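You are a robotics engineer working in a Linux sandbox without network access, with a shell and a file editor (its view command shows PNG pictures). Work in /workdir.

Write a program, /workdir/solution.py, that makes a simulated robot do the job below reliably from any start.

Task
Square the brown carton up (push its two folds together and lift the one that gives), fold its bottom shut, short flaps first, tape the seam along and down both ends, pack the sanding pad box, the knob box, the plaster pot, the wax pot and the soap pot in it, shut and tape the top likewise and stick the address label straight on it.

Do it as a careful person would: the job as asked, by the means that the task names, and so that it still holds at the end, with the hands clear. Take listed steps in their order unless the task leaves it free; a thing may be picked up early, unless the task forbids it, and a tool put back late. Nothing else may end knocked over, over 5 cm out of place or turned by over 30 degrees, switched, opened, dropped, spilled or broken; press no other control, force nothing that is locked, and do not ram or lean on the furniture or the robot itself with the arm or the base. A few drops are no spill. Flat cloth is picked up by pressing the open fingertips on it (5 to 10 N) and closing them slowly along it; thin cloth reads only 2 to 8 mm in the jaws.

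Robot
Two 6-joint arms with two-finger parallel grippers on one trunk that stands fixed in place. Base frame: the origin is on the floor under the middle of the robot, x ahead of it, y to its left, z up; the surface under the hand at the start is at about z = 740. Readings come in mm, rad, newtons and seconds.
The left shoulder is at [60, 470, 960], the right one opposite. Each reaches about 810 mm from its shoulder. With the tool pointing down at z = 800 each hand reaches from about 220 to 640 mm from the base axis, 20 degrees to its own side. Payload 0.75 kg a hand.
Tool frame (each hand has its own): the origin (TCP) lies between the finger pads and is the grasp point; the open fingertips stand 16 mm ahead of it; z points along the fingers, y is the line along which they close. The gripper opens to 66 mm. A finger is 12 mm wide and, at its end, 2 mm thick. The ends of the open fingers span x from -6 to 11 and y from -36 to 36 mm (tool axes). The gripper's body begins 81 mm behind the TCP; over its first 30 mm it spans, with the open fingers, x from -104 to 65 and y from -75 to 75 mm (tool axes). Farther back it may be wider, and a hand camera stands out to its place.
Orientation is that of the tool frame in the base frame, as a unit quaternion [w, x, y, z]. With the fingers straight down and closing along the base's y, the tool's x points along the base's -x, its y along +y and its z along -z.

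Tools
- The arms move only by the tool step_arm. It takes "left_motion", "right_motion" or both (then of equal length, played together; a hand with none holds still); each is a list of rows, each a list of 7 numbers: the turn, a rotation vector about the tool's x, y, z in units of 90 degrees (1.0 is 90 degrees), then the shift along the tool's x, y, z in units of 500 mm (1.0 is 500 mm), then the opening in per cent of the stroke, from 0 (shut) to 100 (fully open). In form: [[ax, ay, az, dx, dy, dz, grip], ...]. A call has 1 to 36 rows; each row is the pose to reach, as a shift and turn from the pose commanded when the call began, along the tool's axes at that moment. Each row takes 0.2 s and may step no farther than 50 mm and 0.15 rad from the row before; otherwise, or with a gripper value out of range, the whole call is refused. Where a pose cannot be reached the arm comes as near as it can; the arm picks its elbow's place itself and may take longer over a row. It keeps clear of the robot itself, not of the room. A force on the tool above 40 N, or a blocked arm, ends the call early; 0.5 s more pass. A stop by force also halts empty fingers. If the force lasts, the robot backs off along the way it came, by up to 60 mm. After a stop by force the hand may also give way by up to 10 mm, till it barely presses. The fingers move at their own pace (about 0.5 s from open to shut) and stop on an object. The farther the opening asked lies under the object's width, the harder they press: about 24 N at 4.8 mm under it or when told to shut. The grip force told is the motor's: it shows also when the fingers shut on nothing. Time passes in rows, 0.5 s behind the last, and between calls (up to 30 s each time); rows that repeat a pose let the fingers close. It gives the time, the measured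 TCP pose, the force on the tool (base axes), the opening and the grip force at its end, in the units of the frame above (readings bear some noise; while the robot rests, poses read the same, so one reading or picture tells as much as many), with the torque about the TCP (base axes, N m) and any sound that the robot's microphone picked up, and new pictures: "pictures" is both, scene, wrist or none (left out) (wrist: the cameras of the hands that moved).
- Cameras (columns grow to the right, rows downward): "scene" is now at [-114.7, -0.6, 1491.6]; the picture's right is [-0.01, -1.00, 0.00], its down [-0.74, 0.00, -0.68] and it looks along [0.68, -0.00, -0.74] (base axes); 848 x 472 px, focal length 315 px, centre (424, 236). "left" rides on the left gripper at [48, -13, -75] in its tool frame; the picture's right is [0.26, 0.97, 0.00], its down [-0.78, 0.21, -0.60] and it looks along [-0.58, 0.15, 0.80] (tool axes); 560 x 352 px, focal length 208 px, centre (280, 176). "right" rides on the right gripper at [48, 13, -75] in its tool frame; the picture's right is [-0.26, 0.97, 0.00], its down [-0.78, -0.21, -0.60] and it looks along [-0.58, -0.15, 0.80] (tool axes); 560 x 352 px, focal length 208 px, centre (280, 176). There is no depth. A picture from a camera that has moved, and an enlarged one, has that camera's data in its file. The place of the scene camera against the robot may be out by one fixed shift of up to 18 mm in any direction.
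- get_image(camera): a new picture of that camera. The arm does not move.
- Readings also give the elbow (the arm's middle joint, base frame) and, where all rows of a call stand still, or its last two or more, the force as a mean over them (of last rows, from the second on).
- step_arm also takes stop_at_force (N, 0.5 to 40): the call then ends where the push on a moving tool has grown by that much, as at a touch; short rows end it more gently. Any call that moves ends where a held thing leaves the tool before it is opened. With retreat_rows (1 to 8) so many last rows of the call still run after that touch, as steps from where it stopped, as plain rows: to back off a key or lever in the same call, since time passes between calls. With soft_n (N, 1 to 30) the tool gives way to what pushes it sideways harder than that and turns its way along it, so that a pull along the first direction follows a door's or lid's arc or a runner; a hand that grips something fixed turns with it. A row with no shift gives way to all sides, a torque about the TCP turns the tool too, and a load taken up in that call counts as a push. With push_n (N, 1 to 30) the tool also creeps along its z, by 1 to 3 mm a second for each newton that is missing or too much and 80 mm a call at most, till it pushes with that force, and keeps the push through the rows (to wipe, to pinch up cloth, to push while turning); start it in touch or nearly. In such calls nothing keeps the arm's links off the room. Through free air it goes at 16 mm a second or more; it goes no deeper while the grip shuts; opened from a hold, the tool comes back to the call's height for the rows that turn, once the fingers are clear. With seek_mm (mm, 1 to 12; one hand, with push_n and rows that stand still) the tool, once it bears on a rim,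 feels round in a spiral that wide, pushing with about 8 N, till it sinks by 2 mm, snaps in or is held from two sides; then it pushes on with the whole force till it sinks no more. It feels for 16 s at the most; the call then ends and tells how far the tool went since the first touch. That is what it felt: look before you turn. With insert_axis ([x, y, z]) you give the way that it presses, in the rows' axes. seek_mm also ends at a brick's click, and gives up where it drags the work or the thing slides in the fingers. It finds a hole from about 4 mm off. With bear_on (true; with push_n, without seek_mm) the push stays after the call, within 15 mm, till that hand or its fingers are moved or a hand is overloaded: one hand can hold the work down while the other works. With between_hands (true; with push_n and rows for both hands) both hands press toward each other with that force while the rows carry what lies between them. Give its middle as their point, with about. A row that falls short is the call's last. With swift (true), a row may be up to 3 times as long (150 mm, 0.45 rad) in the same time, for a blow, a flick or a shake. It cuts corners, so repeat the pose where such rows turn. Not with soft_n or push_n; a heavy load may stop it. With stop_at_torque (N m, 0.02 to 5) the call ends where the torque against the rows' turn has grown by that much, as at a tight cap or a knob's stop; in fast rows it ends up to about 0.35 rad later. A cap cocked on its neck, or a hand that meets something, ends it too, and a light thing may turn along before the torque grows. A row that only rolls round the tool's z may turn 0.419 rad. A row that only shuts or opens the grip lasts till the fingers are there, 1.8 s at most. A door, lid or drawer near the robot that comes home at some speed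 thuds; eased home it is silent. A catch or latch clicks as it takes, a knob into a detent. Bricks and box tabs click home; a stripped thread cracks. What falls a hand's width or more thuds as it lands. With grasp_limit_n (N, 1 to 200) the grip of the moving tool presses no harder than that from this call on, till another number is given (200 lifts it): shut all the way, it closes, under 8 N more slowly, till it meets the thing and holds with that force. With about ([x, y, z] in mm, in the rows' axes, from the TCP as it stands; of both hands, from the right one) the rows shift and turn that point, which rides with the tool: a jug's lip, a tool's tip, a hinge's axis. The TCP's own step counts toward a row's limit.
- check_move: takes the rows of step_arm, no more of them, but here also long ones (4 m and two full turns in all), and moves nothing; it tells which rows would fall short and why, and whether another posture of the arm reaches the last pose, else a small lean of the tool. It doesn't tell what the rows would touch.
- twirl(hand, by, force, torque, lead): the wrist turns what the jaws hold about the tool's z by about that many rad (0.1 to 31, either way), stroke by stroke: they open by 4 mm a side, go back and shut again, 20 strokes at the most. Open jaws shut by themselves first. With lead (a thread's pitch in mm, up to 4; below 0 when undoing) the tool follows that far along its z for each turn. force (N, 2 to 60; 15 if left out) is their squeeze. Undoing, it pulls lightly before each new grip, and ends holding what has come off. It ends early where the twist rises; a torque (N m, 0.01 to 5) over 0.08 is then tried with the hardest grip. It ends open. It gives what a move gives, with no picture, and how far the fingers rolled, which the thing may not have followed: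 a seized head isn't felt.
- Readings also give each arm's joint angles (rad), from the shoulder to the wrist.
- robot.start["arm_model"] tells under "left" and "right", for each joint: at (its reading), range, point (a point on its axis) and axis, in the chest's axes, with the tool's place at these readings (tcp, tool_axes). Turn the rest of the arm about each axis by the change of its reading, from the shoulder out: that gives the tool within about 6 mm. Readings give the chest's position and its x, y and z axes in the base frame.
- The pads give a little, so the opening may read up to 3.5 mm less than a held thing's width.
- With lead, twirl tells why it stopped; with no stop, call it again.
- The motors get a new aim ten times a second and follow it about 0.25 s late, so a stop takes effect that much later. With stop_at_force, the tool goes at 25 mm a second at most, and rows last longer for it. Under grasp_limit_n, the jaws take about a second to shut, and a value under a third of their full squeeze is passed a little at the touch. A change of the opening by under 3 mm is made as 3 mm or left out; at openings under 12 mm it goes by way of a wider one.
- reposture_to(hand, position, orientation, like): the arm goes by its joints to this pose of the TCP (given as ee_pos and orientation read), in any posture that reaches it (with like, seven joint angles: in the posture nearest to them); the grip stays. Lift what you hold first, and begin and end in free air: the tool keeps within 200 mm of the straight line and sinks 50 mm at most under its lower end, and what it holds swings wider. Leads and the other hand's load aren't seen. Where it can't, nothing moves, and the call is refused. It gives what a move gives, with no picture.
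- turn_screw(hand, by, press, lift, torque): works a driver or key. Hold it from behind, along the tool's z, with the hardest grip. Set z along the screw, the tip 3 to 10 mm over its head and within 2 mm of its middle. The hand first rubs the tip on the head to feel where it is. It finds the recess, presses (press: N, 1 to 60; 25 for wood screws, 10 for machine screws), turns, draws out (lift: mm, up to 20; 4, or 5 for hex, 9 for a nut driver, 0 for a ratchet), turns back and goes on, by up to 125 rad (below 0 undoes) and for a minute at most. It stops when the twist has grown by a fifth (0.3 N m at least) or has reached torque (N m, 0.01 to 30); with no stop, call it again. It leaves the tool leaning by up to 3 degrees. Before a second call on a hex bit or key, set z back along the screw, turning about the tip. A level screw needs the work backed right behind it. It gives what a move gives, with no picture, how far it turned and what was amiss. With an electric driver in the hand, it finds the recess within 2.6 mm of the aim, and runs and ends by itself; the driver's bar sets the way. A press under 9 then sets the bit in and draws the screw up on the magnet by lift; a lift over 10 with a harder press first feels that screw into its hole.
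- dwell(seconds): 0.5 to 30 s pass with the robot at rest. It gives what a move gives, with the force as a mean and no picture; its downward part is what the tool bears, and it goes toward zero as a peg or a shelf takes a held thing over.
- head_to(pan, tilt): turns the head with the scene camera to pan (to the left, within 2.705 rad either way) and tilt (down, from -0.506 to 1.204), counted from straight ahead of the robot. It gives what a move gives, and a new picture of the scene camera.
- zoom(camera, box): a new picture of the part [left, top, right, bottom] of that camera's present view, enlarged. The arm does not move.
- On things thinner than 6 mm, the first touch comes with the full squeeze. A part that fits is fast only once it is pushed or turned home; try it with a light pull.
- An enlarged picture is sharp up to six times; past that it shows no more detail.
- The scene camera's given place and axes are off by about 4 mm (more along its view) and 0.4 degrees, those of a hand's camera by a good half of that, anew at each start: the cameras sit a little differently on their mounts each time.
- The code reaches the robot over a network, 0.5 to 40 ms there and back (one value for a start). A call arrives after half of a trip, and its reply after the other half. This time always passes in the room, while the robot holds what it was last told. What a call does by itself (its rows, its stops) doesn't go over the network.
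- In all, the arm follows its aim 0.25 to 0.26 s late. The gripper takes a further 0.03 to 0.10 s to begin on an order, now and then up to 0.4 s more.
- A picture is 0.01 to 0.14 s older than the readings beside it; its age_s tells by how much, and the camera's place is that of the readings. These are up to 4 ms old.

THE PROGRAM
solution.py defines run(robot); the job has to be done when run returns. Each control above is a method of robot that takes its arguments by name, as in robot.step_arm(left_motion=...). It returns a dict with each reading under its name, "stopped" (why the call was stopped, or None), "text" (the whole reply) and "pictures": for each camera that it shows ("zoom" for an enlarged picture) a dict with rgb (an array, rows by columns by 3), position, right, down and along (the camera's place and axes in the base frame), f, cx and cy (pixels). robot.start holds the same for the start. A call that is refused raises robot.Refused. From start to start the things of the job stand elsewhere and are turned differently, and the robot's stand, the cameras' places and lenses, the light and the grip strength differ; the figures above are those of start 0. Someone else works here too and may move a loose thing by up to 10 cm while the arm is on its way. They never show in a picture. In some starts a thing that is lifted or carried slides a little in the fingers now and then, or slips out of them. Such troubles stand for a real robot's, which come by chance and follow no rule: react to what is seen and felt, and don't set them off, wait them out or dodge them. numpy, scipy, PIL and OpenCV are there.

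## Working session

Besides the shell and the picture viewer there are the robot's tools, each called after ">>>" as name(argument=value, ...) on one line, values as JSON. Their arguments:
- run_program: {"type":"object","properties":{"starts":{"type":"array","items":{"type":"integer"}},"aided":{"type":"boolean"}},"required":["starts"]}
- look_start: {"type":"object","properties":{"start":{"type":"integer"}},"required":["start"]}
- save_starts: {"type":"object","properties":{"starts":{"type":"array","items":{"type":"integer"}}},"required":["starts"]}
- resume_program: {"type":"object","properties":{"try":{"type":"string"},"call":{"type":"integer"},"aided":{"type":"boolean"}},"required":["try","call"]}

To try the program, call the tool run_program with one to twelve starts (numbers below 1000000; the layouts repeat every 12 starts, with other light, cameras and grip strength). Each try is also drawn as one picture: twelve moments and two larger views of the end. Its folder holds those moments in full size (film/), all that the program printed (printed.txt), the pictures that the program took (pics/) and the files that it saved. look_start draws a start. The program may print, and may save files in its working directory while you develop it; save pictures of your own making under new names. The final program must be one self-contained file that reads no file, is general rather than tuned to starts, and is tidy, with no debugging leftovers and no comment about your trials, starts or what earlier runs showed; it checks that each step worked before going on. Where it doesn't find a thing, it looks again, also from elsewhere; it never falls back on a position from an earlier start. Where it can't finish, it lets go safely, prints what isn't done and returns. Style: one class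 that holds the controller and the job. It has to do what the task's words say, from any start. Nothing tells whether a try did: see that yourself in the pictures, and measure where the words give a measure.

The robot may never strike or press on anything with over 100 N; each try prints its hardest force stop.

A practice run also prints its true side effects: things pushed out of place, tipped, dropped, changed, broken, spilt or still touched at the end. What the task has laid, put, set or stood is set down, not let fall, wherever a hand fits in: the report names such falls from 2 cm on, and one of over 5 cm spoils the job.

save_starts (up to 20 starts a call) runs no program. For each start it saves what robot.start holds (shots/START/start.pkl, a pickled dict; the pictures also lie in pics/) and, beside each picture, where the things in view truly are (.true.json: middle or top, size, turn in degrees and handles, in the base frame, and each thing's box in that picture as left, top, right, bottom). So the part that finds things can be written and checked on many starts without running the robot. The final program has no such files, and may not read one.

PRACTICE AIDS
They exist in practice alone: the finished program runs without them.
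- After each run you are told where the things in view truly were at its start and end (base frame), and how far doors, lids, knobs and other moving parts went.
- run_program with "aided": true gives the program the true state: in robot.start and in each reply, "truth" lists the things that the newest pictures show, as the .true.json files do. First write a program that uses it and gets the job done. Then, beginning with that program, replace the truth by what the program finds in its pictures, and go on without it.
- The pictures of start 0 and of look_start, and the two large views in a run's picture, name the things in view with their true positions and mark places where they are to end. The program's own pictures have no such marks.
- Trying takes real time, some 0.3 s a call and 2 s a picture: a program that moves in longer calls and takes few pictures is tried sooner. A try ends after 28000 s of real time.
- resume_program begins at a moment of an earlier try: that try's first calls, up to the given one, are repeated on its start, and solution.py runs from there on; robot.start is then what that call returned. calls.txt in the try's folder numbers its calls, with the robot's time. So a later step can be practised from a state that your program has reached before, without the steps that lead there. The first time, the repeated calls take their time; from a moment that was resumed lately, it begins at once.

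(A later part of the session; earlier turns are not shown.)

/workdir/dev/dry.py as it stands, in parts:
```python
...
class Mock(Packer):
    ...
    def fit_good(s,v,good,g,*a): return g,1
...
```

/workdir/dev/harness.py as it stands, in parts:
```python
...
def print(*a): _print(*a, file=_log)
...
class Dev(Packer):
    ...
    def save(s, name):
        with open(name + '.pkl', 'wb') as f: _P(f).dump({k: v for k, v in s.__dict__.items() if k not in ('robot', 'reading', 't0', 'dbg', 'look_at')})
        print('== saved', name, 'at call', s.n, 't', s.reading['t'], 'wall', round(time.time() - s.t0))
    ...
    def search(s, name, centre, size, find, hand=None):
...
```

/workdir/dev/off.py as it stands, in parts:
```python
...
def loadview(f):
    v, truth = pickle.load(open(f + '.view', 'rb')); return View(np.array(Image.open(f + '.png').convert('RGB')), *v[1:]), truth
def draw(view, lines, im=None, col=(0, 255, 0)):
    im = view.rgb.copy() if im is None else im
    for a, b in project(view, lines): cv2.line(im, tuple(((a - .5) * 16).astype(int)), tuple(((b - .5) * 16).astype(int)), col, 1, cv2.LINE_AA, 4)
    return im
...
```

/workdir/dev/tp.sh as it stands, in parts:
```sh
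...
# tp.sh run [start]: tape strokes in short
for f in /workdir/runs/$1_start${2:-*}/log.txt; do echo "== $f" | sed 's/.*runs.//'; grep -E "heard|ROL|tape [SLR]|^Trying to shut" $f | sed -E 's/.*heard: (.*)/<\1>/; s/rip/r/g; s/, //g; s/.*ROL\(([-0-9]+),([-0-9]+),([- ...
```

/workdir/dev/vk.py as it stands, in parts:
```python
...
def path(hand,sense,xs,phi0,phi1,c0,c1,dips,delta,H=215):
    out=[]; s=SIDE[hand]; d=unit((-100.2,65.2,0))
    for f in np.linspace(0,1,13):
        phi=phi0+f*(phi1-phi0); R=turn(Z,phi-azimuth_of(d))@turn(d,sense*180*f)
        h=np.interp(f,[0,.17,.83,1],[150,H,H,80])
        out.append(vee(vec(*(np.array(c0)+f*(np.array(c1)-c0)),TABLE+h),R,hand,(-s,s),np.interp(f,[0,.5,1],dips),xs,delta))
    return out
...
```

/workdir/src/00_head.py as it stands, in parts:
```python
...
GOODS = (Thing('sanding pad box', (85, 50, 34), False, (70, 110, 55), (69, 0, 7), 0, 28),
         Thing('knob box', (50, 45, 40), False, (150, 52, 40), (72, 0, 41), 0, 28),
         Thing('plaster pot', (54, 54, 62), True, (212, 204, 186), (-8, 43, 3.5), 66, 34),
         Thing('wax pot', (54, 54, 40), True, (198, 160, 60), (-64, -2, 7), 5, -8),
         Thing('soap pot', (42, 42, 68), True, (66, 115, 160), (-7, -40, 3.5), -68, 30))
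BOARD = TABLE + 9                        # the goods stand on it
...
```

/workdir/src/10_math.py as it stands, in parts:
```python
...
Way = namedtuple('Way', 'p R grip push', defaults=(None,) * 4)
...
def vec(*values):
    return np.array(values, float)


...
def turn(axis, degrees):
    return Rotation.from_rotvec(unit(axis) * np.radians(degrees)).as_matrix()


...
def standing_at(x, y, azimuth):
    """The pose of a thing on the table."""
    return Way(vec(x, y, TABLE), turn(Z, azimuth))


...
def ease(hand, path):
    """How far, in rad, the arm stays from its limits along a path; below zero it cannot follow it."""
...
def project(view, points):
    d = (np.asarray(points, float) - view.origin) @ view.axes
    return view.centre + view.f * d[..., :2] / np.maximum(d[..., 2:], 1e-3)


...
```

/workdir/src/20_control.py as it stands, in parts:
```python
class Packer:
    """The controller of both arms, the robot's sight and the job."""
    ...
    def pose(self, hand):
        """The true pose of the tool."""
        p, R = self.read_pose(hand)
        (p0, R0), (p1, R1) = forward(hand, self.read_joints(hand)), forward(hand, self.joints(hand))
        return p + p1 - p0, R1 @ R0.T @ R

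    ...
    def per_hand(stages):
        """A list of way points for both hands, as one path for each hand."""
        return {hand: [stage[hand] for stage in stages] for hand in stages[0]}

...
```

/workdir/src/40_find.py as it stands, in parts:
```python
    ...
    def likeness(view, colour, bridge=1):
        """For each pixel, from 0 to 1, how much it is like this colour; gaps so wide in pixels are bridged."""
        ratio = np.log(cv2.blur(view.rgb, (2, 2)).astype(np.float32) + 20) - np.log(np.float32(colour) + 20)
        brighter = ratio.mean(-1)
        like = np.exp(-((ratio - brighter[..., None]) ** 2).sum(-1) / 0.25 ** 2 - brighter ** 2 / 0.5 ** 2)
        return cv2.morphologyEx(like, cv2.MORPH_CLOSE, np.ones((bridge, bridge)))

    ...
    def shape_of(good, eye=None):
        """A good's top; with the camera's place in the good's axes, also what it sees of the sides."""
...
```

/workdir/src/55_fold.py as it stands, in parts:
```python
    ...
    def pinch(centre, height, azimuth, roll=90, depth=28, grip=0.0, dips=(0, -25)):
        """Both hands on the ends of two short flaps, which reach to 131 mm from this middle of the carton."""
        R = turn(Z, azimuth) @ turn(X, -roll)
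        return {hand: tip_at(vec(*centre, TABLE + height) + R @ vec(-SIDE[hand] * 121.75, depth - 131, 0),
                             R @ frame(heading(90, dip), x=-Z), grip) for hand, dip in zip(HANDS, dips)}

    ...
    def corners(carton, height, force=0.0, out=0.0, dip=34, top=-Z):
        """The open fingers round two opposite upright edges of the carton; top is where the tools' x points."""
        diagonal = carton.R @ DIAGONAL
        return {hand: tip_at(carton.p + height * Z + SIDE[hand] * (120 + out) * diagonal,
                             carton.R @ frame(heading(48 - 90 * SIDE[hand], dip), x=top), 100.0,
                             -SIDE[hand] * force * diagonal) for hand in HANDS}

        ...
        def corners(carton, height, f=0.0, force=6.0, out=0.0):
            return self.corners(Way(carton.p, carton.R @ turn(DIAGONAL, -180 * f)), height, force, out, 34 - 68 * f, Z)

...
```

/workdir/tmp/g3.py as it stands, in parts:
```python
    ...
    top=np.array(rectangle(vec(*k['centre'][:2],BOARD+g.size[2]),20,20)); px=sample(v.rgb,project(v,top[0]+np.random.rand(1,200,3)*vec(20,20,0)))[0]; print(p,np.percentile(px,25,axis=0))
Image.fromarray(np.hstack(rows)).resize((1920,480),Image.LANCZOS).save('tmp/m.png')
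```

```bash
cd /workdir; for f in runs/073_start*/log.txt; do echo -n "${f:14:2} "; grep -E "fold_short_flaps:(2[89]|3[0-4]) " $f | sed -E 's/.*:([0-9]+) \|.*\|\| \S+ /\1 /' | grep -oE "^[0-9]+|\b(f|l|r)[bt][0-9]{2,3}\b" | tr '\n' ' ' | sed -E 's/ [flr]b90//g' | cut -c1-260; echo; done; awk '/== step 4/,0' runs/073_start40/log.txt | head -24 | cut -c1-220
```

```text
29 28 lb106 rb108 29 fb60 lb106 rb104 30 fb61 lb92 rb102 32 fb34 lb82 rb88 33 fb34 lb82 rb88 34 fb32 lb82 rb88 28 lt100 rt99 29 lt106 rt92 30 lt94 rt101 32 lt90 rt84 33 lt88 rt84 34 lt88 rt84 

31 28 lb107 rb109 29 fb57 lb107 rb94 30 fb67 lb100 rb100 32 fb38 lb84 rb88 33 fb38 lb84 rb88 34 fb38 lb84 rb88 28 lt93 rt103 29 lt101 rt94 30 lt89 rt102 32 lt86 rt86 33 lt86 rt86 34 lt86 rt86 

34 28 lb107 rb108 29 fb60 lb107 rb101 30 fb66 lb102 rb102 32 fb37 lb88 rb84 33 fb37 lb88 rb84 34 fb37 lb88 rb84 28 lt93 rt78 29 lt104 rt94 30 lt91 rt100 32 lt87 rt85 33 lt87 rt85 34 lt87 rt85 

35 28 lb106 rb109 29 fb58 lb107 rb100 30 fb66 lb103 rb102 32 fb36 lb98 rb83 33 fb36 lb89 rb83 34 fb36 lb89 rb83 28 lt96 rt78 29 lt107 rt95 30 lt108 rt100 32 lt97 rt86 33 lt87 rt85 34 lt87 rt85 

36 28 lb107 rb109 29 fb58 lb107 rb98 30 fb67 lb104 rb102 32 fb37 lb102 rb83 33 fb36 lb89 rb83 34 fb36 lb89 rb83 28 lt100 rt102 29 lt106 rt99 30 lt88 rt102 32 lt83 rt89 33 lt83 rt89 34 lt83 rt89 

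38 28 lb107 rb108 29 fb58 lb107 rb99 30 fb66 lb98 rb102 32 fb37 lb83 rb89 33 fb37 lb83 rb89 34 fb37 lb83 rb89 28 lt94 rt102 29 lt102 rt93 30 lt102 rt101 32 lt88 rt86 33 lt87 rt86 34 lt87 rt86 

39 28 lb107 rb108 29 fb59 lb107 rb101 30 fb65 lb88 rb102 32 fb36 lb83 rb88 33 fb36 lb83 rb88 34 fb36 lb83 rb88 28 lt96 rt101 29 lt102 rt97 30 lt89 rt101 32 lt87 rt86 33 lt87 rt86 34 lt87 rt86 

40 28 lb107 rb108 29 fb57 lb107 rb98 30 fb66 lb106 rb101 32 fb36 lb103 rb83 33 fb35 lb89 rb83 34 fb35 lb89 rb83 

42 28 lb107 rb108 29 fb58 lb107 rb102 30 fb63 lb88 rb101 32 fb34 lb83 rb88 33 fb34 lb83 rb88 34 fb34 lb83 rb88 28 lt100 rt102 29 lt107 rt91 30 lt95 rt98 32 lt88 rt84 33 lt88 rt84 34 lt88 rt84 

44 28 lb107 rb108 29 fb61 lb107 rb100 30 fb68 lb104 rb102 32 fb38 lb84 rb89 33 fb38 lb84 rb89 34 fb38 lb84 rb89 28 lt99 rt102 29 lt106 rt96 30 lt89 rt101 32 lt87 rt86 33 lt87 rt86 34 lt86 rt86 

== step 4 fold the short bottom flaps
[110] see carton (406,-37)-37.9 0.52  | true (406,-38)-37.0
[112] unmoved spread_long_flaps 0.45 0.45
[119] fold_short_flaps:26 | l(-131,-69,247) e(1,-0,1)1d F(-0,-1,3) w66 | r(135,-69,243) e(3,-1,-3)1d F(13,3,1) w66 || (351,-106,876)-39/90 bb-1.4 fb-1.3 lw90
[122] fold_short_flaps:28 | l(-70,-64,193) e(3,0,-3)1d F(1,-4,16) w65 | r(69,-70,191) e(-5,-0,-4)3d F(-4,0,14) w65 || (354,-110,876)-38/90 bb-1.4 fb3.7 lb107 lw90 rb108
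[124] fold_short_flaps:29 | r(60,-42,202) e(-9,2,1)3d F(-10,-5,15) w50 || (357,-107,876)-38/90 bb-1.4 fb57 lb107 lw90 rb98
[126] fold_short_flaps:30 | l(-89,-48,200) e(19,8,-1)3d F(8,-6,3) w66 | r(63,-34,198) e(-28,28,1)6d F(-3,6,7) w39 || (362,-100,878)-39/90 bb-1.4 fb66 lb106 lw92 rb101
[129] fold_short_flaps:32 | r(98,-67,210) e(-1,1,1)0d F(12,6,0) w66 || (363,-97,877)-33/90 bb-1.3 fb36 lb103 lw88 rb83
[131] fold_short_flaps:33 | l(-134,-59,237) e(2,-0,-0)1d F(2,-6,-1) w66 | r(136,-60,241) e(-1,0,4)1d F(-13,-4,-2) w66 || (363,-96,876)-33/90 bb-1.3 fb35 lb89 lw88 rb83
[133] fold_short_flaps:34 | l(-140,-57,314) e(0,-0,-2)1d F(1,-1,-4) w66 | r(139,-55,319) e(-1,1,3)1d F(-1,-1,-2) w66 || (363,-96,876)-33/90 bb-1.3 fb35 lb89 lw88 rb83
[135] fold_short_flaps:35 | l(-206,-22,337) e(-0,-2,1)1d F(0,-6,1) w66 | r(159,-129,337) e(-0,-0,1)1d F(10,3,2) w66 || (363,-96,876)-33/90 bb-1.3 fb35 lb89 lw88 rb83
[138] see carton (411,-22)-32.7 0.46  | true (413,-26)-33.0
[139] resemblance 0.43
[140] resemblance 0.29
== saved c4 at call 140 t 273.0 wall 709
== step 5 shut and tape the bottom
[141] see carton (411,-22)-32.4 0.44  | true (413,-26)-33.0
   [147] MOVED brown carton (368,-96,876) -31.0 -> (366,-114,876) -31.0 90
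[151] see carton (411,-38)-31.1 0.42  | true (413,-42)-32.0
[153] shut_long_flaps:18 | l(-59,108,245) e(-1,0,-1)0d F(1,-0,3) w0 | r(-25,-94,246) e(-1,-0,-2)1d F(1,1,4) w0 || (365,-114,876)-32/90 bb-1.3 fb34 ft3.9 lb89 lw88 rb83
[155] unmoved shut_long_flaps 0.38 0.38
   [156] MOVED brown carton (365,-114,876) -32.0 -> (384,-86,876) -33.0 91
   [156] STOPPED stopped in row 19 (right hand): the force on the tool passed its limit at 40 N (the readings are from after the stop); the commanded pose is now the measured one
[156] shut_long_flaps:21 | l(-51,131,243) e(0,0,0)0d F(-0,2,1) w0 | r(-22,-21,230) e(0,0,0)0d F(-4,-3,3) w0 || (384,-86,876)-33/91 bb2.6 fb42 ft-3.6 lb89 lw88 rb84
```

```bash
cd /workdir; cat > tmp/r3.py <<'E'
import glob,numpy as np
src=''.join(open(f).read() for f in sorted(glob.glob('/workdir/src/[0-8]*.py'))); exec(src)
def ok(paths): return ''.join(h[0] if ease(h,p)<0 else '' for h,p in Packer.per_hand(paths).items()) or '.'
for kind in ('slide','lift'):
 for base in (83.,0.):
  print(kind,base,'  cols y=-140..60; rows x; blocks yaw -52 -39 -30 -17')
  for x in (330,370,410,450,500):
    o=f'{x} '
    for yaw in (-52,-39,-30,-17):
        for y in (-140,-90,-40,10,60):
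            c=standing_at(x,y,yaw); h=max(82,base+40)
            P=[Packer.corners(c,up,0,out) for up,out in ((290,62),(h,50),(h,12))] if kind=='slide' else [Packer.pinch(c.p[:2],base+52.5,yaw,depth=d) for d in (-50,-18,28)]
            o+=f'{ok(P):>3}'
        o+=' |'
    print(o)
E
python tmp/r3.py
```

```text
slide 83.0   cols y=-140..60; rows x; blocks yaw -52 -39 -30 -17
330   .  .  .  .  . |  .  .  .  .  . |  l  .  .  .  . |  .  .  .  l  l |
370   .  .  .  .  . |  .  .  .  .  . |  .  .  .  .  . |  .  .  l  l  l |
410   .  .  .  .  . |  .  .  .  .  . |  .  .  .  .  . |  l  l  l  l  . |
450   .  .  .  .  . |  .  .  .  .  . |  .  .  .  .  . |  l  l lr  r  r |
500   .  .  .  .  . |  .  .  .  .  . |  .  .  .  .  . | lr lr  r  r  r |
slide 0.0   cols y=-140..60; rows x; blocks yaw -52 -39 -30 -17
330   .  .  .  .  . |  .  .  .  .  . |  l  l  .  l  l |  .  .  l  l  l |
370   .  .  .  .  . |  .  .  .  .  . |  .  .  .  .  . |  .  .  l  l  l |
410   .  .  .  .  . |  .  .  .  .  . |  .  .  .  .  . |  l  l  l  l lr |
450   .  .  .  .  . |  .  .  .  .  . |  .  .  .  .  . | lr lr lr  r  r |
500   .  .  .  .  . |  .  .  .  .  . |  .  .  .  r  r | lr lr  r  r  r |
lift 83.0   cols y=-140..60; rows x; blocks yaw -52 -39 -30 -17
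330   .  .  .  .  . |  l  .  .  .  . |  l  .  .  .  . |  l  .  .  .  . |
370   l  .  .  .  . |  l  .  .  .  . |  l  .  .  .  . |  l  .  .  .  . |
410   l  .  .  .  . |  l  .  .  .  . |  l  .  .  .  . |  l  l  .  .  r |
450   l  l  .  .  . |  l  l  .  .  r |  l  l  .  .  r |  l  l  .  r  r |
500   l  l  .  .  r |  l  l  .  r  r |  l  l lr  r  r |  l lr lr  r  r |
lift 0.0   cols y=-140..60; rows x; blocks yaw -52 -39 -30 -17
330   .  .  .  .  . |  .  .  .  .  . |  .  .  .  .  . |  .  .  .  .  . |
370   .  .  .  .  . |  .  .  .  .  . |  .  .  .  .  . |  l  .  .  .  . |
410   .  .  .  .  . |  .  .  .  .  . |  .  .  .  .  . |  l  .  .  .  . |
450   l  .  .  .  . |  l  .  .  .  . |  l  .  .  .  . |  l  .  .  .  r |
500   l  .  .  .  . |  l  .  .  .  r |  l  .  .  .  r |  l  l  r  r  r |
```

```bash
cd /workdir; for s in 36 31 42; do echo == $s; grep -B9 -A3 -m2 "^Trying to pack" runs/073_start$s/log.txt | grep -E "pack:|see (knob|wax)|check|Trying|withdraw:0|MOVED" | cut -c1-230; done
```

```text
== 36
[342] see knob box (570,372)-58.9 (441,287)0.0 (540,455)0.0 (391,359)0.0 0.81  | true (591,381)124.0
[344] pack:8 | l(-183,426,86) e(-3,-1,-4)1d F(2,0,2) w66 || san(71,-1,7)0
      check [4.  2.6] 0.05
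      check [5.4 2.7] 0.40
[352] pack:13 | l(-144,431,50) e(12,4,22)3d F(-10,2,18) w65 || san(71,-1,7)0
Trying to pack the knob box: stopped in row 1 (left hand): the force on the tool passed its limit at 40 N (the readings are from after the stop); the commanded pose is now the measured one.
[355] withdraw:0 | l(-142,431,50) e(0,0,0)0d F(-0,-1,3) w66 | r(196,-516,256) e(0,0,0)0d F(1,-0,-0) w40 || (459,21,792)-43/90 fb90 ft-0.8 lb90 lw88
[364] see knob box (593,369)-57.3 (441,287)0.0 (541,455)0.0 (391,359)0.0 0.80  | true (610,375)124.0
[366] pack:8 | l(-162,441,90) e(-1,-0,0)0d F(1,-0,1) w66 || san(72,-0,7)0
      check [0.7 0. ] 0.04
      check [0.7 0. ] 0.41
[371] pack:13 | l(-125,446,50) e(11,7,21)3d F(-11,4,19) w65 || san(72,-0,7)0
[376] pack:15 | l(-120,446,50) e(15,3,22)4d F(1,5,34) w32 || san(72,-0,7)0
Trying to pack the knob box: the knob box is not between the fingers.
[377] withdraw:0 | l(-120,446,50) e(15,3,22)4d F(1,5,34) w32 | r(198,-514,257) e(-1,0,-1)0d F(1,-2,1) w40 || (459,21,792)-43/90 fb90 ft-0.8 lb90 lw88
== 31
[407] see wax pot (366,466)0.0 (363,288)0.0 0.77  | true (357,470)-179.0
[409] pack:8 | l(-332,372,96) e(-2,-2,-1)1d F(0,1,1) w66 || san(61,2,7)0 kno(68,-0,41)0 pla(-14,42,5)4
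      check [1.3 0.7] 0.59
      check [0. 0.] 0.64
[416] pack:13 | l(-336,371,28) e(4,-1,-0)0d F(1,1,2) w66 || san(61,2,7)0 kno(68,-0,41)0 pla(-14,42,5)4
[420] pack:15 | l(-340,368,28) e(-1,-1,0)0d F(4,-1,-2) w0 || san(61,2,7)0 kno(68,-0,41)0 pla(-14,42,5)4
Trying to pack the wax pot: the wax pot is not between the fingers.
[421] withdraw:0 | l(-340,368,28) e(-1,-1,0)0d F(4,-1,-2) w0 | r(169,-529,255) e(-4,2,-3)1d F(-0,-0,1) w40 || (454,36,792)-39/90 lw90
== 42
[434] see wax pot (634,461)0.0 (470,392)0.0 0.77  | true (630,466)114.0
[436] pack:8 | l(-118,546,96) e(-0,-2,-1)1d F(2,1,3) w63 || san(67,3,7)0 kno(71,2,41)0 pla(-9,46,5)4
      check [3.3 0. ] 0.65
      check [0.6 0. ] 0.65
[444] pack:13 | l(-116,539,29) e(-0,-0,1)0d F(3,0,3) w63 || san(67,3,7)0 kno(71,2,41)0 pla(-9,46,5)4
[446] pack:15 | l(-116,538,26) e(-1,-1,-2)0d F(4,1,2) w0 || san(67,3,7)0 kno(71,2,41)0 pla(-9,46,5)4
Trying to pack the wax pot: the wax pot is not between the fingers.
[447] withdraw:0 | l(-116,538,26) e(-1,-1,-2)0d F(4,1,2) w0 | r(148,-532,259) e(-5,1,1)1d F(-1,-1,-1) w39 || (457,28,792)-37/90 
```

```bash
cd /workdir; grep -h "see wax" runs/073_start31/log.txt runs/073_start42/log.txt | cut -c1-150; grep "see knob" runs/073_start36/log.txt runs/073_start39/log.txt | cut -c1-170; cat dev/off.py; cat tmp/g4.py; ls runs/073_start36/3[3-8]*
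```

```text
[407] see wax pot (366,466)0.0 (363,288)0.0 0.77  | true (357,470)-179.0
[430] see wax pot (412,436)0.0 (363,288)0.0 0.77  | true (403,440)177.0
[434] see wax pot (634,461)0.0 (470,392)0.0 0.77  | true (630,466)114.0
[455] see wax pot (571,408)0.0 (470,392)0.0 0.74  | true (568,413)115.0
runs/073_start36/log.txt:[342] see knob box (570,372)-58.9 (441,287)0.0 (540,455)0.0 (391,359)0.0 0.81  | true (591,381)124.0
runs/073_start36/log.txt:[364] see knob box (593,369)-57.3 (441,287)0.0 (541,455)0.0 (391,359)0.0 0.80  | true (610,375)124.0
runs/073_start36/log.txt:[386] see knob box (621,359)-52.7 (441,286)0.0 (541,454)0.0 (392,358)0.0 0.80  | true (622,355)127.0
runs/073_start39/log.txt:[454] see knob box (447,466)62.6 (604,386)0.0 (408,389)0.0 (566,309)0.0 0.70  | true (441,471)-116.0
runs/073_start39/log.txt:[472] see knob box (471,421)60.3 (604,386)0.0 (408,389)0.0 (566,309)0.0 0.71  | true (466,425)-118.0
# offline use: from off import *
import glob, os, sys, pickle, json
os.chdir('/workdir')
exec(''.join(open(f).read() for f in sorted(glob.glob('src/[0-8]*.py'))))
from PIL import Image
np.set_printoptions(precision=1, suppress=True, linewidth=200)
P = Packer.__new__(Packer)
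def loadview(f):
    v, truth = pickle.load(open(f + '.view', 'rb')); return View(np.array(Image.open(f + '.png').convert('RGB')), *v[1:]), truth
def draw(view, lines, im=None, col=(0, 255, 0)):
    im = view.rgb.copy() if im is None else im
    for a, b in project(view, lines): cv2.line(im, tuple(((a - .5) * 16).astype(int)), tuple(((b - .5) * 16).astype(int)), col, 1, cv2.LINE_AA, 4)
    return im
def fmt(q): return (np.degrees(q)).round().astype(int).tolist()
def follow(h, path):
    span=max(np.linalg.norm(w.p-w.R[:,2]*199.7-SHOULDER*vec(1,SIDE[h],1)) for w in path)
    try: return f'ease {ease(h,path):.2f} span {span:.0f} '+' '.join(str(fmt(inverse(h,w.p,w.R))).replace(' ','') for w in (path if len(path)<4 else [path[0],path[len(path)//2],path[-1]]))
    except Trouble: return f'UNREACH span {span:.0f}'
import sys,re,time; sys.path.insert(0,'dev')
from off import *
from multiprocessing import Pool
by=pickle.load(open('tmp/goodviews.pkl','rb'))
views=sorted(set(by.values()))+['runs/071_start30/334_see']
def one(p):
    v,t=loadview(p); out=[]
    for g in GOODS:
        sc=[]; old=Packer.fit
        def fit(*a): r=old(P,*a); sc.append(r); return r
        P.fit=fit; P.find_good(v,g); del P.fit
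        pose,s=sc[-1] if g.round else max(sc[1:],key=lambda r:r[1]); k=t.get(g.name)
        if k and k['centre'][1]>230: out.append((g.name,p[5:],1,float(np.linalg.norm(pose.p[:2]-k['centre'][:2])),0 if g.round else wrap(azimuth_of(pose.R[:,0])-k['yaw'],180),s))
        else: out.append((g.name,p[5:],0,0,0,s))
    return out
R=sum(Pool(2).map(one,views),[])
for g in GOODS:
    a=[r for r in R if r[0]==g.name and r[2]]; b=[r for r in R if r[0]==g.name and not r[2]]
    print(g.name,len(a),'low',[f'{r[5]:.2f}' for r in sorted(a,key=lambda r:r[5])[:5]],'err',[f'{r[3]:.0f} {r[1]}' for r in sorted(a,key=lambda r:-r[3])[:3]],'yaw',[f'{r[4]:.0f} {r[1]}' for r in sorted(a,key=lambda r:-abs(r[4]))[:3]],'absent',len(b),max([round(r[5],2) for r in b]+[0]))
runs/073_start36/333_pack24.jpg
runs/073_start36/335_pack27.jpg
runs/073_start36/337_pack30.jpg
runs/073_start36/339_pack31.jpg
runs/073_start36/341_see.png
runs/073_start36/341_see.view
runs/073_start36/342_see.png
runs/073_start36/342_see.view
runs/073_start36/345_pack8.jpg
runs/073_start36/351_chk0.png
runs/073_start36/351_chk0.view
runs/073_start36/351_chk1.png
runs/073_start36/351_chk1.view
runs/073_start36/353_pack13.jpg
runs/073_start36/356_withd0.jpg
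runs/073_start36/362_withd1.jpg
runs/073_start36/363_see.png
runs/073_start36/363_see.view
runs/073_start36/364_see.png
runs/073_start36/364_see.view
runs/073_start36/367_pack8.jpg
runs/073_start36/370_chk0.png
runs/073_start36/370_chk0.view
runs/073_start36/370_chk1.png
runs/073_start36/370_chk1.view
runs/073_start36/372_pack13.jpg
runs/073_start36/377_pack15.jpg
runs/073_start36/378_withd0.jpg
runs/073_start36/384_withd1.jpg
runs/073_start36/385_see.png
runs/073_start36/385_see.view
runs/073_start36/386_see.png
runs/073_start36/386_see.view
runs/073_start36/389_pack8.jpg
```

```bash
cd /workdir; cat > tmp/g5.py <<'E'
import sys; sys.path.insert(0,'dev')
from off import *
g=GOODS[1]; ims=[]
for p in ('342_see','351_chk1','351_chk0'):
    v,t=loadview('runs/073_start36/'+p); k=t[g.name]
    def L(pose): return np.array(P.shape_of(g,(v.origin-pose.p)@pose.R).lines)@pose.R.T+pose.p
    T=Way(vec(*k['centre'][:2],BOARD),turn(Z,k['yaw'])); F=Way(vec(570,372,BOARD),turn(Z,-58.9))
    print(p,P.fit_good(v,g,T,8),P.fit_good(v,g,F,8))
    c=project(v,T.p+20*Z).astype(int); r=int(70*v.f/np.linalg.norm(T.p-v.origin))
    for im in (v.rgb,draw(v,L(F),draw(v,L(T)),(255,0,255)),np.uint8(np.repeat(P.likeness(v,g.colour)[...,None],3,2)*255)):
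        im=np.pad(im,((300,300),(300,300),(0,0))); ims.append(cv2.resize(im[c[1]-r+300:c[1]+r+300,c[0]-r+300:c[0]+r+300],(330,330),interpolation=cv2.INTER_CUBIC))
Image.fromarray(np.vstack([np.hstack(ims[i:i+3]) for i in (0,3,6)])).save('tmp/m.png')
E
python tmp/g5.py 2>&1 | grep -oE "^[0-9]+_\w+|p=array\(\[[^]]*\]|np.float[0-9]*\([0-9.]{4}| 0\.[0-9]{2}[0-9]+\)" | tr '\n' ' '
```

```text
342_see p=array([581.6, 379. , 749. ] np.float64(0.40 p=array([574.6, 375.3, 749. ] np.float64(0.40 351_chk1 p=array([591. , 385.7, 749. ] np.float64(0.74 p=array([575.3, 375.3, 749. ] np.float64(0.39 351_chk0 p=array([591., 387., 749.] np.float64(0.60 p=array([574.7, 375.3, 749. ] np.float64(0.05 
```

View /workdir/tmp/m.png

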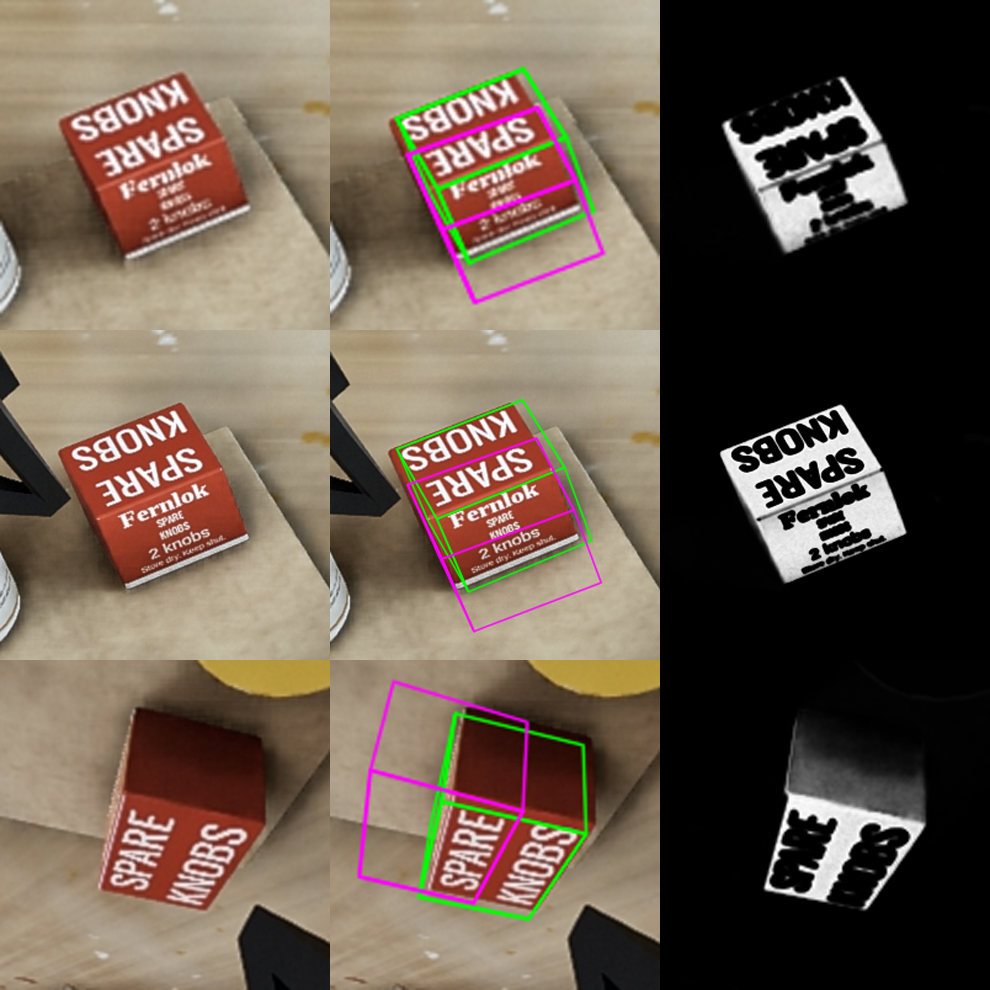

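```bash
cd /workdir; for s in 39 29; do echo == $s; grep -E "draw_tape:(4[5-9]|5[0-3])|heard|tape [SL]|held" runs/073_start$s/log.txt | sed -E 's/\[[0-9]+\] //; s/draw_tape:([0-9]+) \| r(\S+) e(\S+) F\S+ (w[0-9]+).*\|\| (\S+).*/\1\2\3\4/; s/ *!! heard: (.*)/<\1>/; s/rip/r/g; s/, //g; s/held (\S+) (\S+).*/H\1\2/; s/ *tape S.*//; s/ *tape L (.*)/ L\1~/' | tr '\n' ' ' | tr '~' '\n' | sed -E 's/^.*(H[0-9.]+\([-0-9,]+\)) [^H]*(45\()/\1 \2/' | cut -c1-520; done
```

```text
== 39
H48.3(49,-18,40) 45(-34,1,199)(-5,-1,-1)1dw22 <rr> 46(-109,-2,198)(-6,-1,-3)1dw22 47(-175,-2,187)(-10,-1,-9)1dw22 49(-157,8,190)(-2,-2,8)3dw22 49(-152,3,176)(-5,1,2)3dw22 51(-114,6,187)(11,-2,8)5dw23 51(-112,3,169)(14,-2,9)5dw23 51(-111,1,156)(14,-2,8)5dw23 51(-111,1,146)(14,-2,7)5dw23 <snap> 52(-113,-1,143)(10,-2,10)4dw23 53(-198,-11,186)(-6,-0,-1)2dw22   L.................
H48.9(48,-18,38) 45(-32,-1,201)(-4,-2,1)0dw22 <rr> 46(-108,0,199)(-4,-3,-1)0dw22 47(-174,-2,185)(-8,-1,-11)1dw22 49(-155,8,189)(-0,-3,7)3dw22 49(-152,3,175)(-4,0,1)3dw22 51(-113,6,185)(12,-3,7)4dw23 <r> 51(-112,3,170)(14,-3,8)4dw23 <r> 51(-111,3,157)(14,-2,8)5dw23 51(-111,1,150)(15,-2,11)5dw23 <snap> 52(-116,-3,141)(6,-3,9)4dw23 53(-196,-9,183)(-4,-1,-1)2dw23   L#############....
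H48.9(47,-18,40) 45(-34,-0,116)(-4,-2,-1)1dw22 <rr> 46(-108,-1,114)(-4,-4,-2)1dw22 47(-172,-3,103)(-6,-3,-10)1dw22 49(-155,11,105)(-0,-2,6)3dw22 49(-150,5,93)(-2,0,1)3dw22 51(-115,7,103)(13,-2,8)4dw23 51(-112,4,88)(16,-2,11)4dw23 51(-112,1,77)(16,-2,14)4dw23 51(-112,-0,65)(17,-2,14)4dw23 <snap> 52(-116,-1,56)(8,-1,9)4dw23 draw_tape:53 | r(-196,-12,100) e(-4,-2,0)2d F(-1,2,-8) w23 ROL(-225,-18,99)   L..........#######
H48.1(48,-18,39) 45(-32,-1,117)(-2,-2,-0)0dw22 <rr> draw_tape:46 | r(-110,-1,116) e(-4,-2,-0)1d F(1,-8,0) w22 ROL(-119,-6,115) 47(-172,-3,103)(-6,-3,-10)1dw22 49(-156,12,108)(-0,-1,9)3dw22 49(-150,3,92)(-1,1,2)3dw22 51(-114,7,103)(14,-1,9)4dw23 51(-112,4,88)(16,-2,13)4dw23 51(-112,3,77)(17,-1,16)4dw23 51(-112,1,65)(18,-0,15)4dw23 <snap> 52(-117,-2,57)(9,0,10)4dw23 53(-196,-12,102)(-3,-1,2)2dw23   L..........#######
H48.9(48,-18,38) 45(-30,-0,116)(-2,-4,-1)0dw22 <rr> 46(-106,-1,114)(-3,-4,-3)0dw22 47(-171,-3,101)(-7,-3,-13)1dw22 49(-156,11,104)(-0,-2,6)3dw22 49(-148,4,92)(-1,-1,-1)3dw22 draw_tape:51 | r(-113,6,103) e(12,-3,5)4d F(-5,15,-5) w23 ROL(-137,-7,85) <r> 51(-113,4,88)(15,-3,9)4dw23 <r> 51(-112,3,74)(16,-3,9)4dw23 <snapr> 51(-112,2,67)(16,-2,13)4dw23 <snap> 52(-117,-2,57)(7,-1,8)4dw23 draw_tape:53 | r(-195,-13,99) e(-3,-2,-4)2d F(0,1,-9) w23 ROL(-221,-19,96)   L#################
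 
== 29
H48.3(46,-18,38) 45(-33,-2,201)(-3,-2,1)1dw22 <rr> 46(-109,-0,200)(-2,-2,1)1dw22 47(-175,-3,186)(-6,-1,-9)2dw22 49(-156,11,194)(2,1,13)2dw22 49(-149,3,176)(0,2,6)3dw22 <r> 51(-115,5,185)(14,1,11)4dw24 51(-111,1,171)(16,-0,13)4dw24 51(-111,-1,160)(17,-1,17)4dw24 51(-111,1,152)(16,-0,18)4dw24 <snap> 52(-115,0,145)(9,1,15)4dw24 53(-196,-8,185)(-1,-0,2)1dw23   L########.........
H47.5(49,-18,37) 45(-28,1,202)(0,-2,1)0dw22 <rr> 46(-104,-0,198)(-0,-2,-2)0dw22 <r> 47(-172,-3,185)(-5,0,-12)1dw22 49(-154,9,191)(2,-1,9)3dw22 49(-150,4,174)(-1,3,2)3dw22 <r> 51(-116,5,185)(11,-0,8)4dw24 51(-114,2,168)(13,-1,8)4dw24 51(-113,1,158)(14,-2,11)4dw24 51(-113,0,152)(14,-1,14)4dw24 <snap> 52(-122,2,143)(3,2,13)4dw24 53(-196,-9,183)(-2,2,-1)2dw23   L########.........
H50.0(44,-18,40) 45(-34,-1,201)(-5,-0,0)1dw22 <rr> 46(-111,-2,199)(-6,-1,-0)1dw22 47(-176,-2,186)(-9,1,-10)2dw22 49(-159,9,190)(-2,0,8)3dw22 49(-154,3,175)(-5,3,1)3dw22 <r> 51(-118,5,185)(9,-0,7)4dw23 51(-117,3,172)(10,0,11)4dw23 <r> 51(-117,2,156)(11,1,10)4dw23 51(-117,1,149)(11,1,12)4dw23 <snap> 52(-121,-1,142)(3,2,11)4dw23 53(-199,-11,186)(-5,0,1)2dw23   L#############....
H48.3(45,-18,36) 45(-31,-1,115)(-2,-3,-2)1dw23 <rr> 46(-107,-1,112)(-4,-2,-6)1dw23 <r> 47(-172,-2,98)(-5,-0,-15)2dw22 49(-156,11,99)(2,0,1)2dw22 49(-150,4,91)(1,2,-4)2dw22 <r> 51(-116,7,100)(14,-0,1)3dw24 <r> 51(-115,3,88)(15,0,4)3dw24 <snapr> 51(-115,1,77)(16,1,8)3dw24 <r> 51(-115,0,66)(17,-0,9)3dw24 52(-123,-0,61)(5,2,8)4dw24 <snap> 53(-196,-11,102)(-1,0,-5)2dw23   L#################
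 
```

```bash
cd /workdir; cat > tmp/t3.py <<'E'
import re,glob,sys,numpy as np
for f in sorted(sum((glob.glob(f'runs/{r}_start*/log.txt') for r in sys.argv[1:]),[])):
    o=''; n=0; snd=''
    for l in open(f):
        m=re.search(r'draw_tape:(\d+) \| r\((\S+?)\) e\((\S+?)\)(\d+)d F\S+ w(\d+)(?:.*ROL\((\S+?)\))?',l)
        if 'heard' in l: snd=l.split('heard: ')[1].strip().replace('rip','r').replace(', ','').replace('snap','S')
        if m:
            a=np.array(eval(m[2])); top=188 if a[2]>125 else 105
            if int(m[1]) in eval(__import__('os').environ.get('LN','(51,)')):
                d=np.array(eval(m[6]))-a if m[6] else None
                o+=f' |{snd} {a[0]},{top-a[2]}'+(f' d{d[0]},{d[1]},{d[2]}' if m[6] else '')+f' w{m[5]}'
            snd=''
        if 'tape L' in l: t=l.split()[-1]; print(f[5:8],f[14:16],o,'=>',t); o=''
E
python tmp/t3.py 073 | cut -c1-200; grep -h "gripper_force\|grip" runs/073_start29/calls.txt | head -2 | cut -c1-300
```

```text
073 29  |r -115,3 d-21,-6,-20 w24 | -111,17 d-26,-11,-23 w24 | -111,28 d-26,-10,-23 w24 | -111,36 d-26,-11,-23 w24 => ########.........
073 29  |r -116,3 d-24,-19,-23 w24 | -114,20 d-27,-24,-25 w24 | -113,30 d-29,-24,-26 w24 | -113,36 d-29,-24,-27 w24 => ########.........
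073 29  |r -118,3 d-19,-5,-17 w23 | -117,16 d-19,-4,-20 w23 |r -117,32 d-21,-4,-19 w23 | -117,39 d-20,-3,-18 w23 => #############....
073 29  |r -116,5 d-20,-13,-29 w24 |r -115,17 d-22,-12,-29 w24 |Sr -115,28 d-22,-13,-30 w24 |r -115,39 d-21,-13,-28 w24 => #################
073 31  |r -118,2 d-21,-4,-22 w23 | -118,15 d-21,-3,-21 w23 |r -118,33 d-21,-3,-22 w24 | -117,38 d-21,-3,-22 w24 => ##############...
073 31  |r -114,4 d-25,-9,-25 w24 | -114,17 d-24,-12,-24 w24 |r -113,28 d-25,-12,-25 w24 |Sr -113,41 d-25,-11,-25 w24 => #################
073 34  |r -118,8 d-15,-4,-15 w23 | -117,15 d-16,-3,-15 w23 |r -116,33 d-18,0,-17 w23 | -115,42 d-18,-1,-17 w23 => ###############..
073 34  |r -116,4 d-21,-3,-20 w23 | -115,15 d-20,-3,-18 w23 |r -115,34 d-21,-3,-20 w23 |Sr -115,39 d-20,-5,-20 w23 => #################
073 35  |r -120,1 d-9,-4,-15 w23 |r -119,19 d-10,-3,-17 w23 |r -119,29 d-10,-4,-16 w23 | -118,37 d-12,-2,-17 w23 => ################.
073 35  |r -122,5 d-10,-5,-15 w23 |r -119,16 d-13,-5,-18 w23 |r -119,30 d-12,-6,-18 w23 |Sr -119,42 d-13,-7,-18 w23 => #################
073 36  |r -115,9 d-18,-11,-22 w24 |r -113,20 d-21,-15,-23 w24 | -113,30 d-20,-14,-23 w24 | -113,42 d-20,-13,-24 w24 => ###############..
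073 36  |r -115,6 d-16,-6,-20 w24 | -113,15 d-18,-7,-20 w24 |r -113,30 d-18,-8,-21 w24 | -113,41 d-18,-8,-21 w24 => #################
073 38  |r -119,2 d-14,2,-13 w22 |r -117,18 d-16,-1,-14 w22 |r -116,31 d-19,-2,-16 w23 | -116,40 d-18,-1,-16 w23 => ##############...
073 38  |r -122,4 d-18,-3,-15 w23 |r -120,20 d-21,-2,-16 w23 | -120,27 d-23,-2,-17 w23 |rSr -120,40 d-20,-2,-17 w23 => #################
073 39  | -114,1 d-23,-12,-14 w23 | -112,19 d-25,-9,-16 w23 | -111,32 d-24,-7,-15 w23 | -111,42 d-25,-8,-17 w23 => .................
073 39  | -113,3 d-23,-8,-16 w23 |r -112,18 d-22,-8,-17 w23 |r -111,31 d-25,-9,-18 w23 | -111,38 d-24,-7,-19 w23 => #############....
073 39  | -115,2 d-22,-12,-15 w23 | -112,17 d-25,-12,-16 w23 | -112,28 d-25,-11,-17 w23 | -112,40 d-24,-11,-17 w23 => ..........#######
073 39  | -114,2 d-23,-14,-16 w23 | -112,17 d-25,-12,-17 w23 | -112,28 d-24,-11,-17 w23 | -112,40 d-24,-13,-17 w23 => ..........#######
073 39  | -113,2 d-24,-13,-18 w23 |r -113,17 d-23,-9,-18 w23 |r -112,31 d-25,-10,-20 w23 |Sr -112,38 d-25,-10,-19 w23 => #################
073 42  |r -122,2 d-13,-2,-8 w22 |r -120,18 d-15,-1,-12 w22 | -120,29 d-15,0,-11 w22 |r -120,40 d-15,1,-12 w22 => ##############...
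073 42  |r -118,3 d-18,-4,-12 w22 |r -116,19 d-18,-2,-13 w23 |r -116,29 d-19,-1,-15 w23 |Sr -116,40 d-17,-2,-13 w23 => .################
073 44  |r -119,2 d-13,-4,-15 w23 |r -118,19 d-14,-3,-15 w23 |r -117,31 d-15,-2,-16 w23 | -117,37 d-14,-1,-16 w23 => #############....
073 44  |r -117,6 d-15,3,-16 w23 | -116,18 d-17,2,-17 w23 |r -116,30 d-15,2,-16 w23 | -115,37 d-16,3,-15 w23 => #################
```

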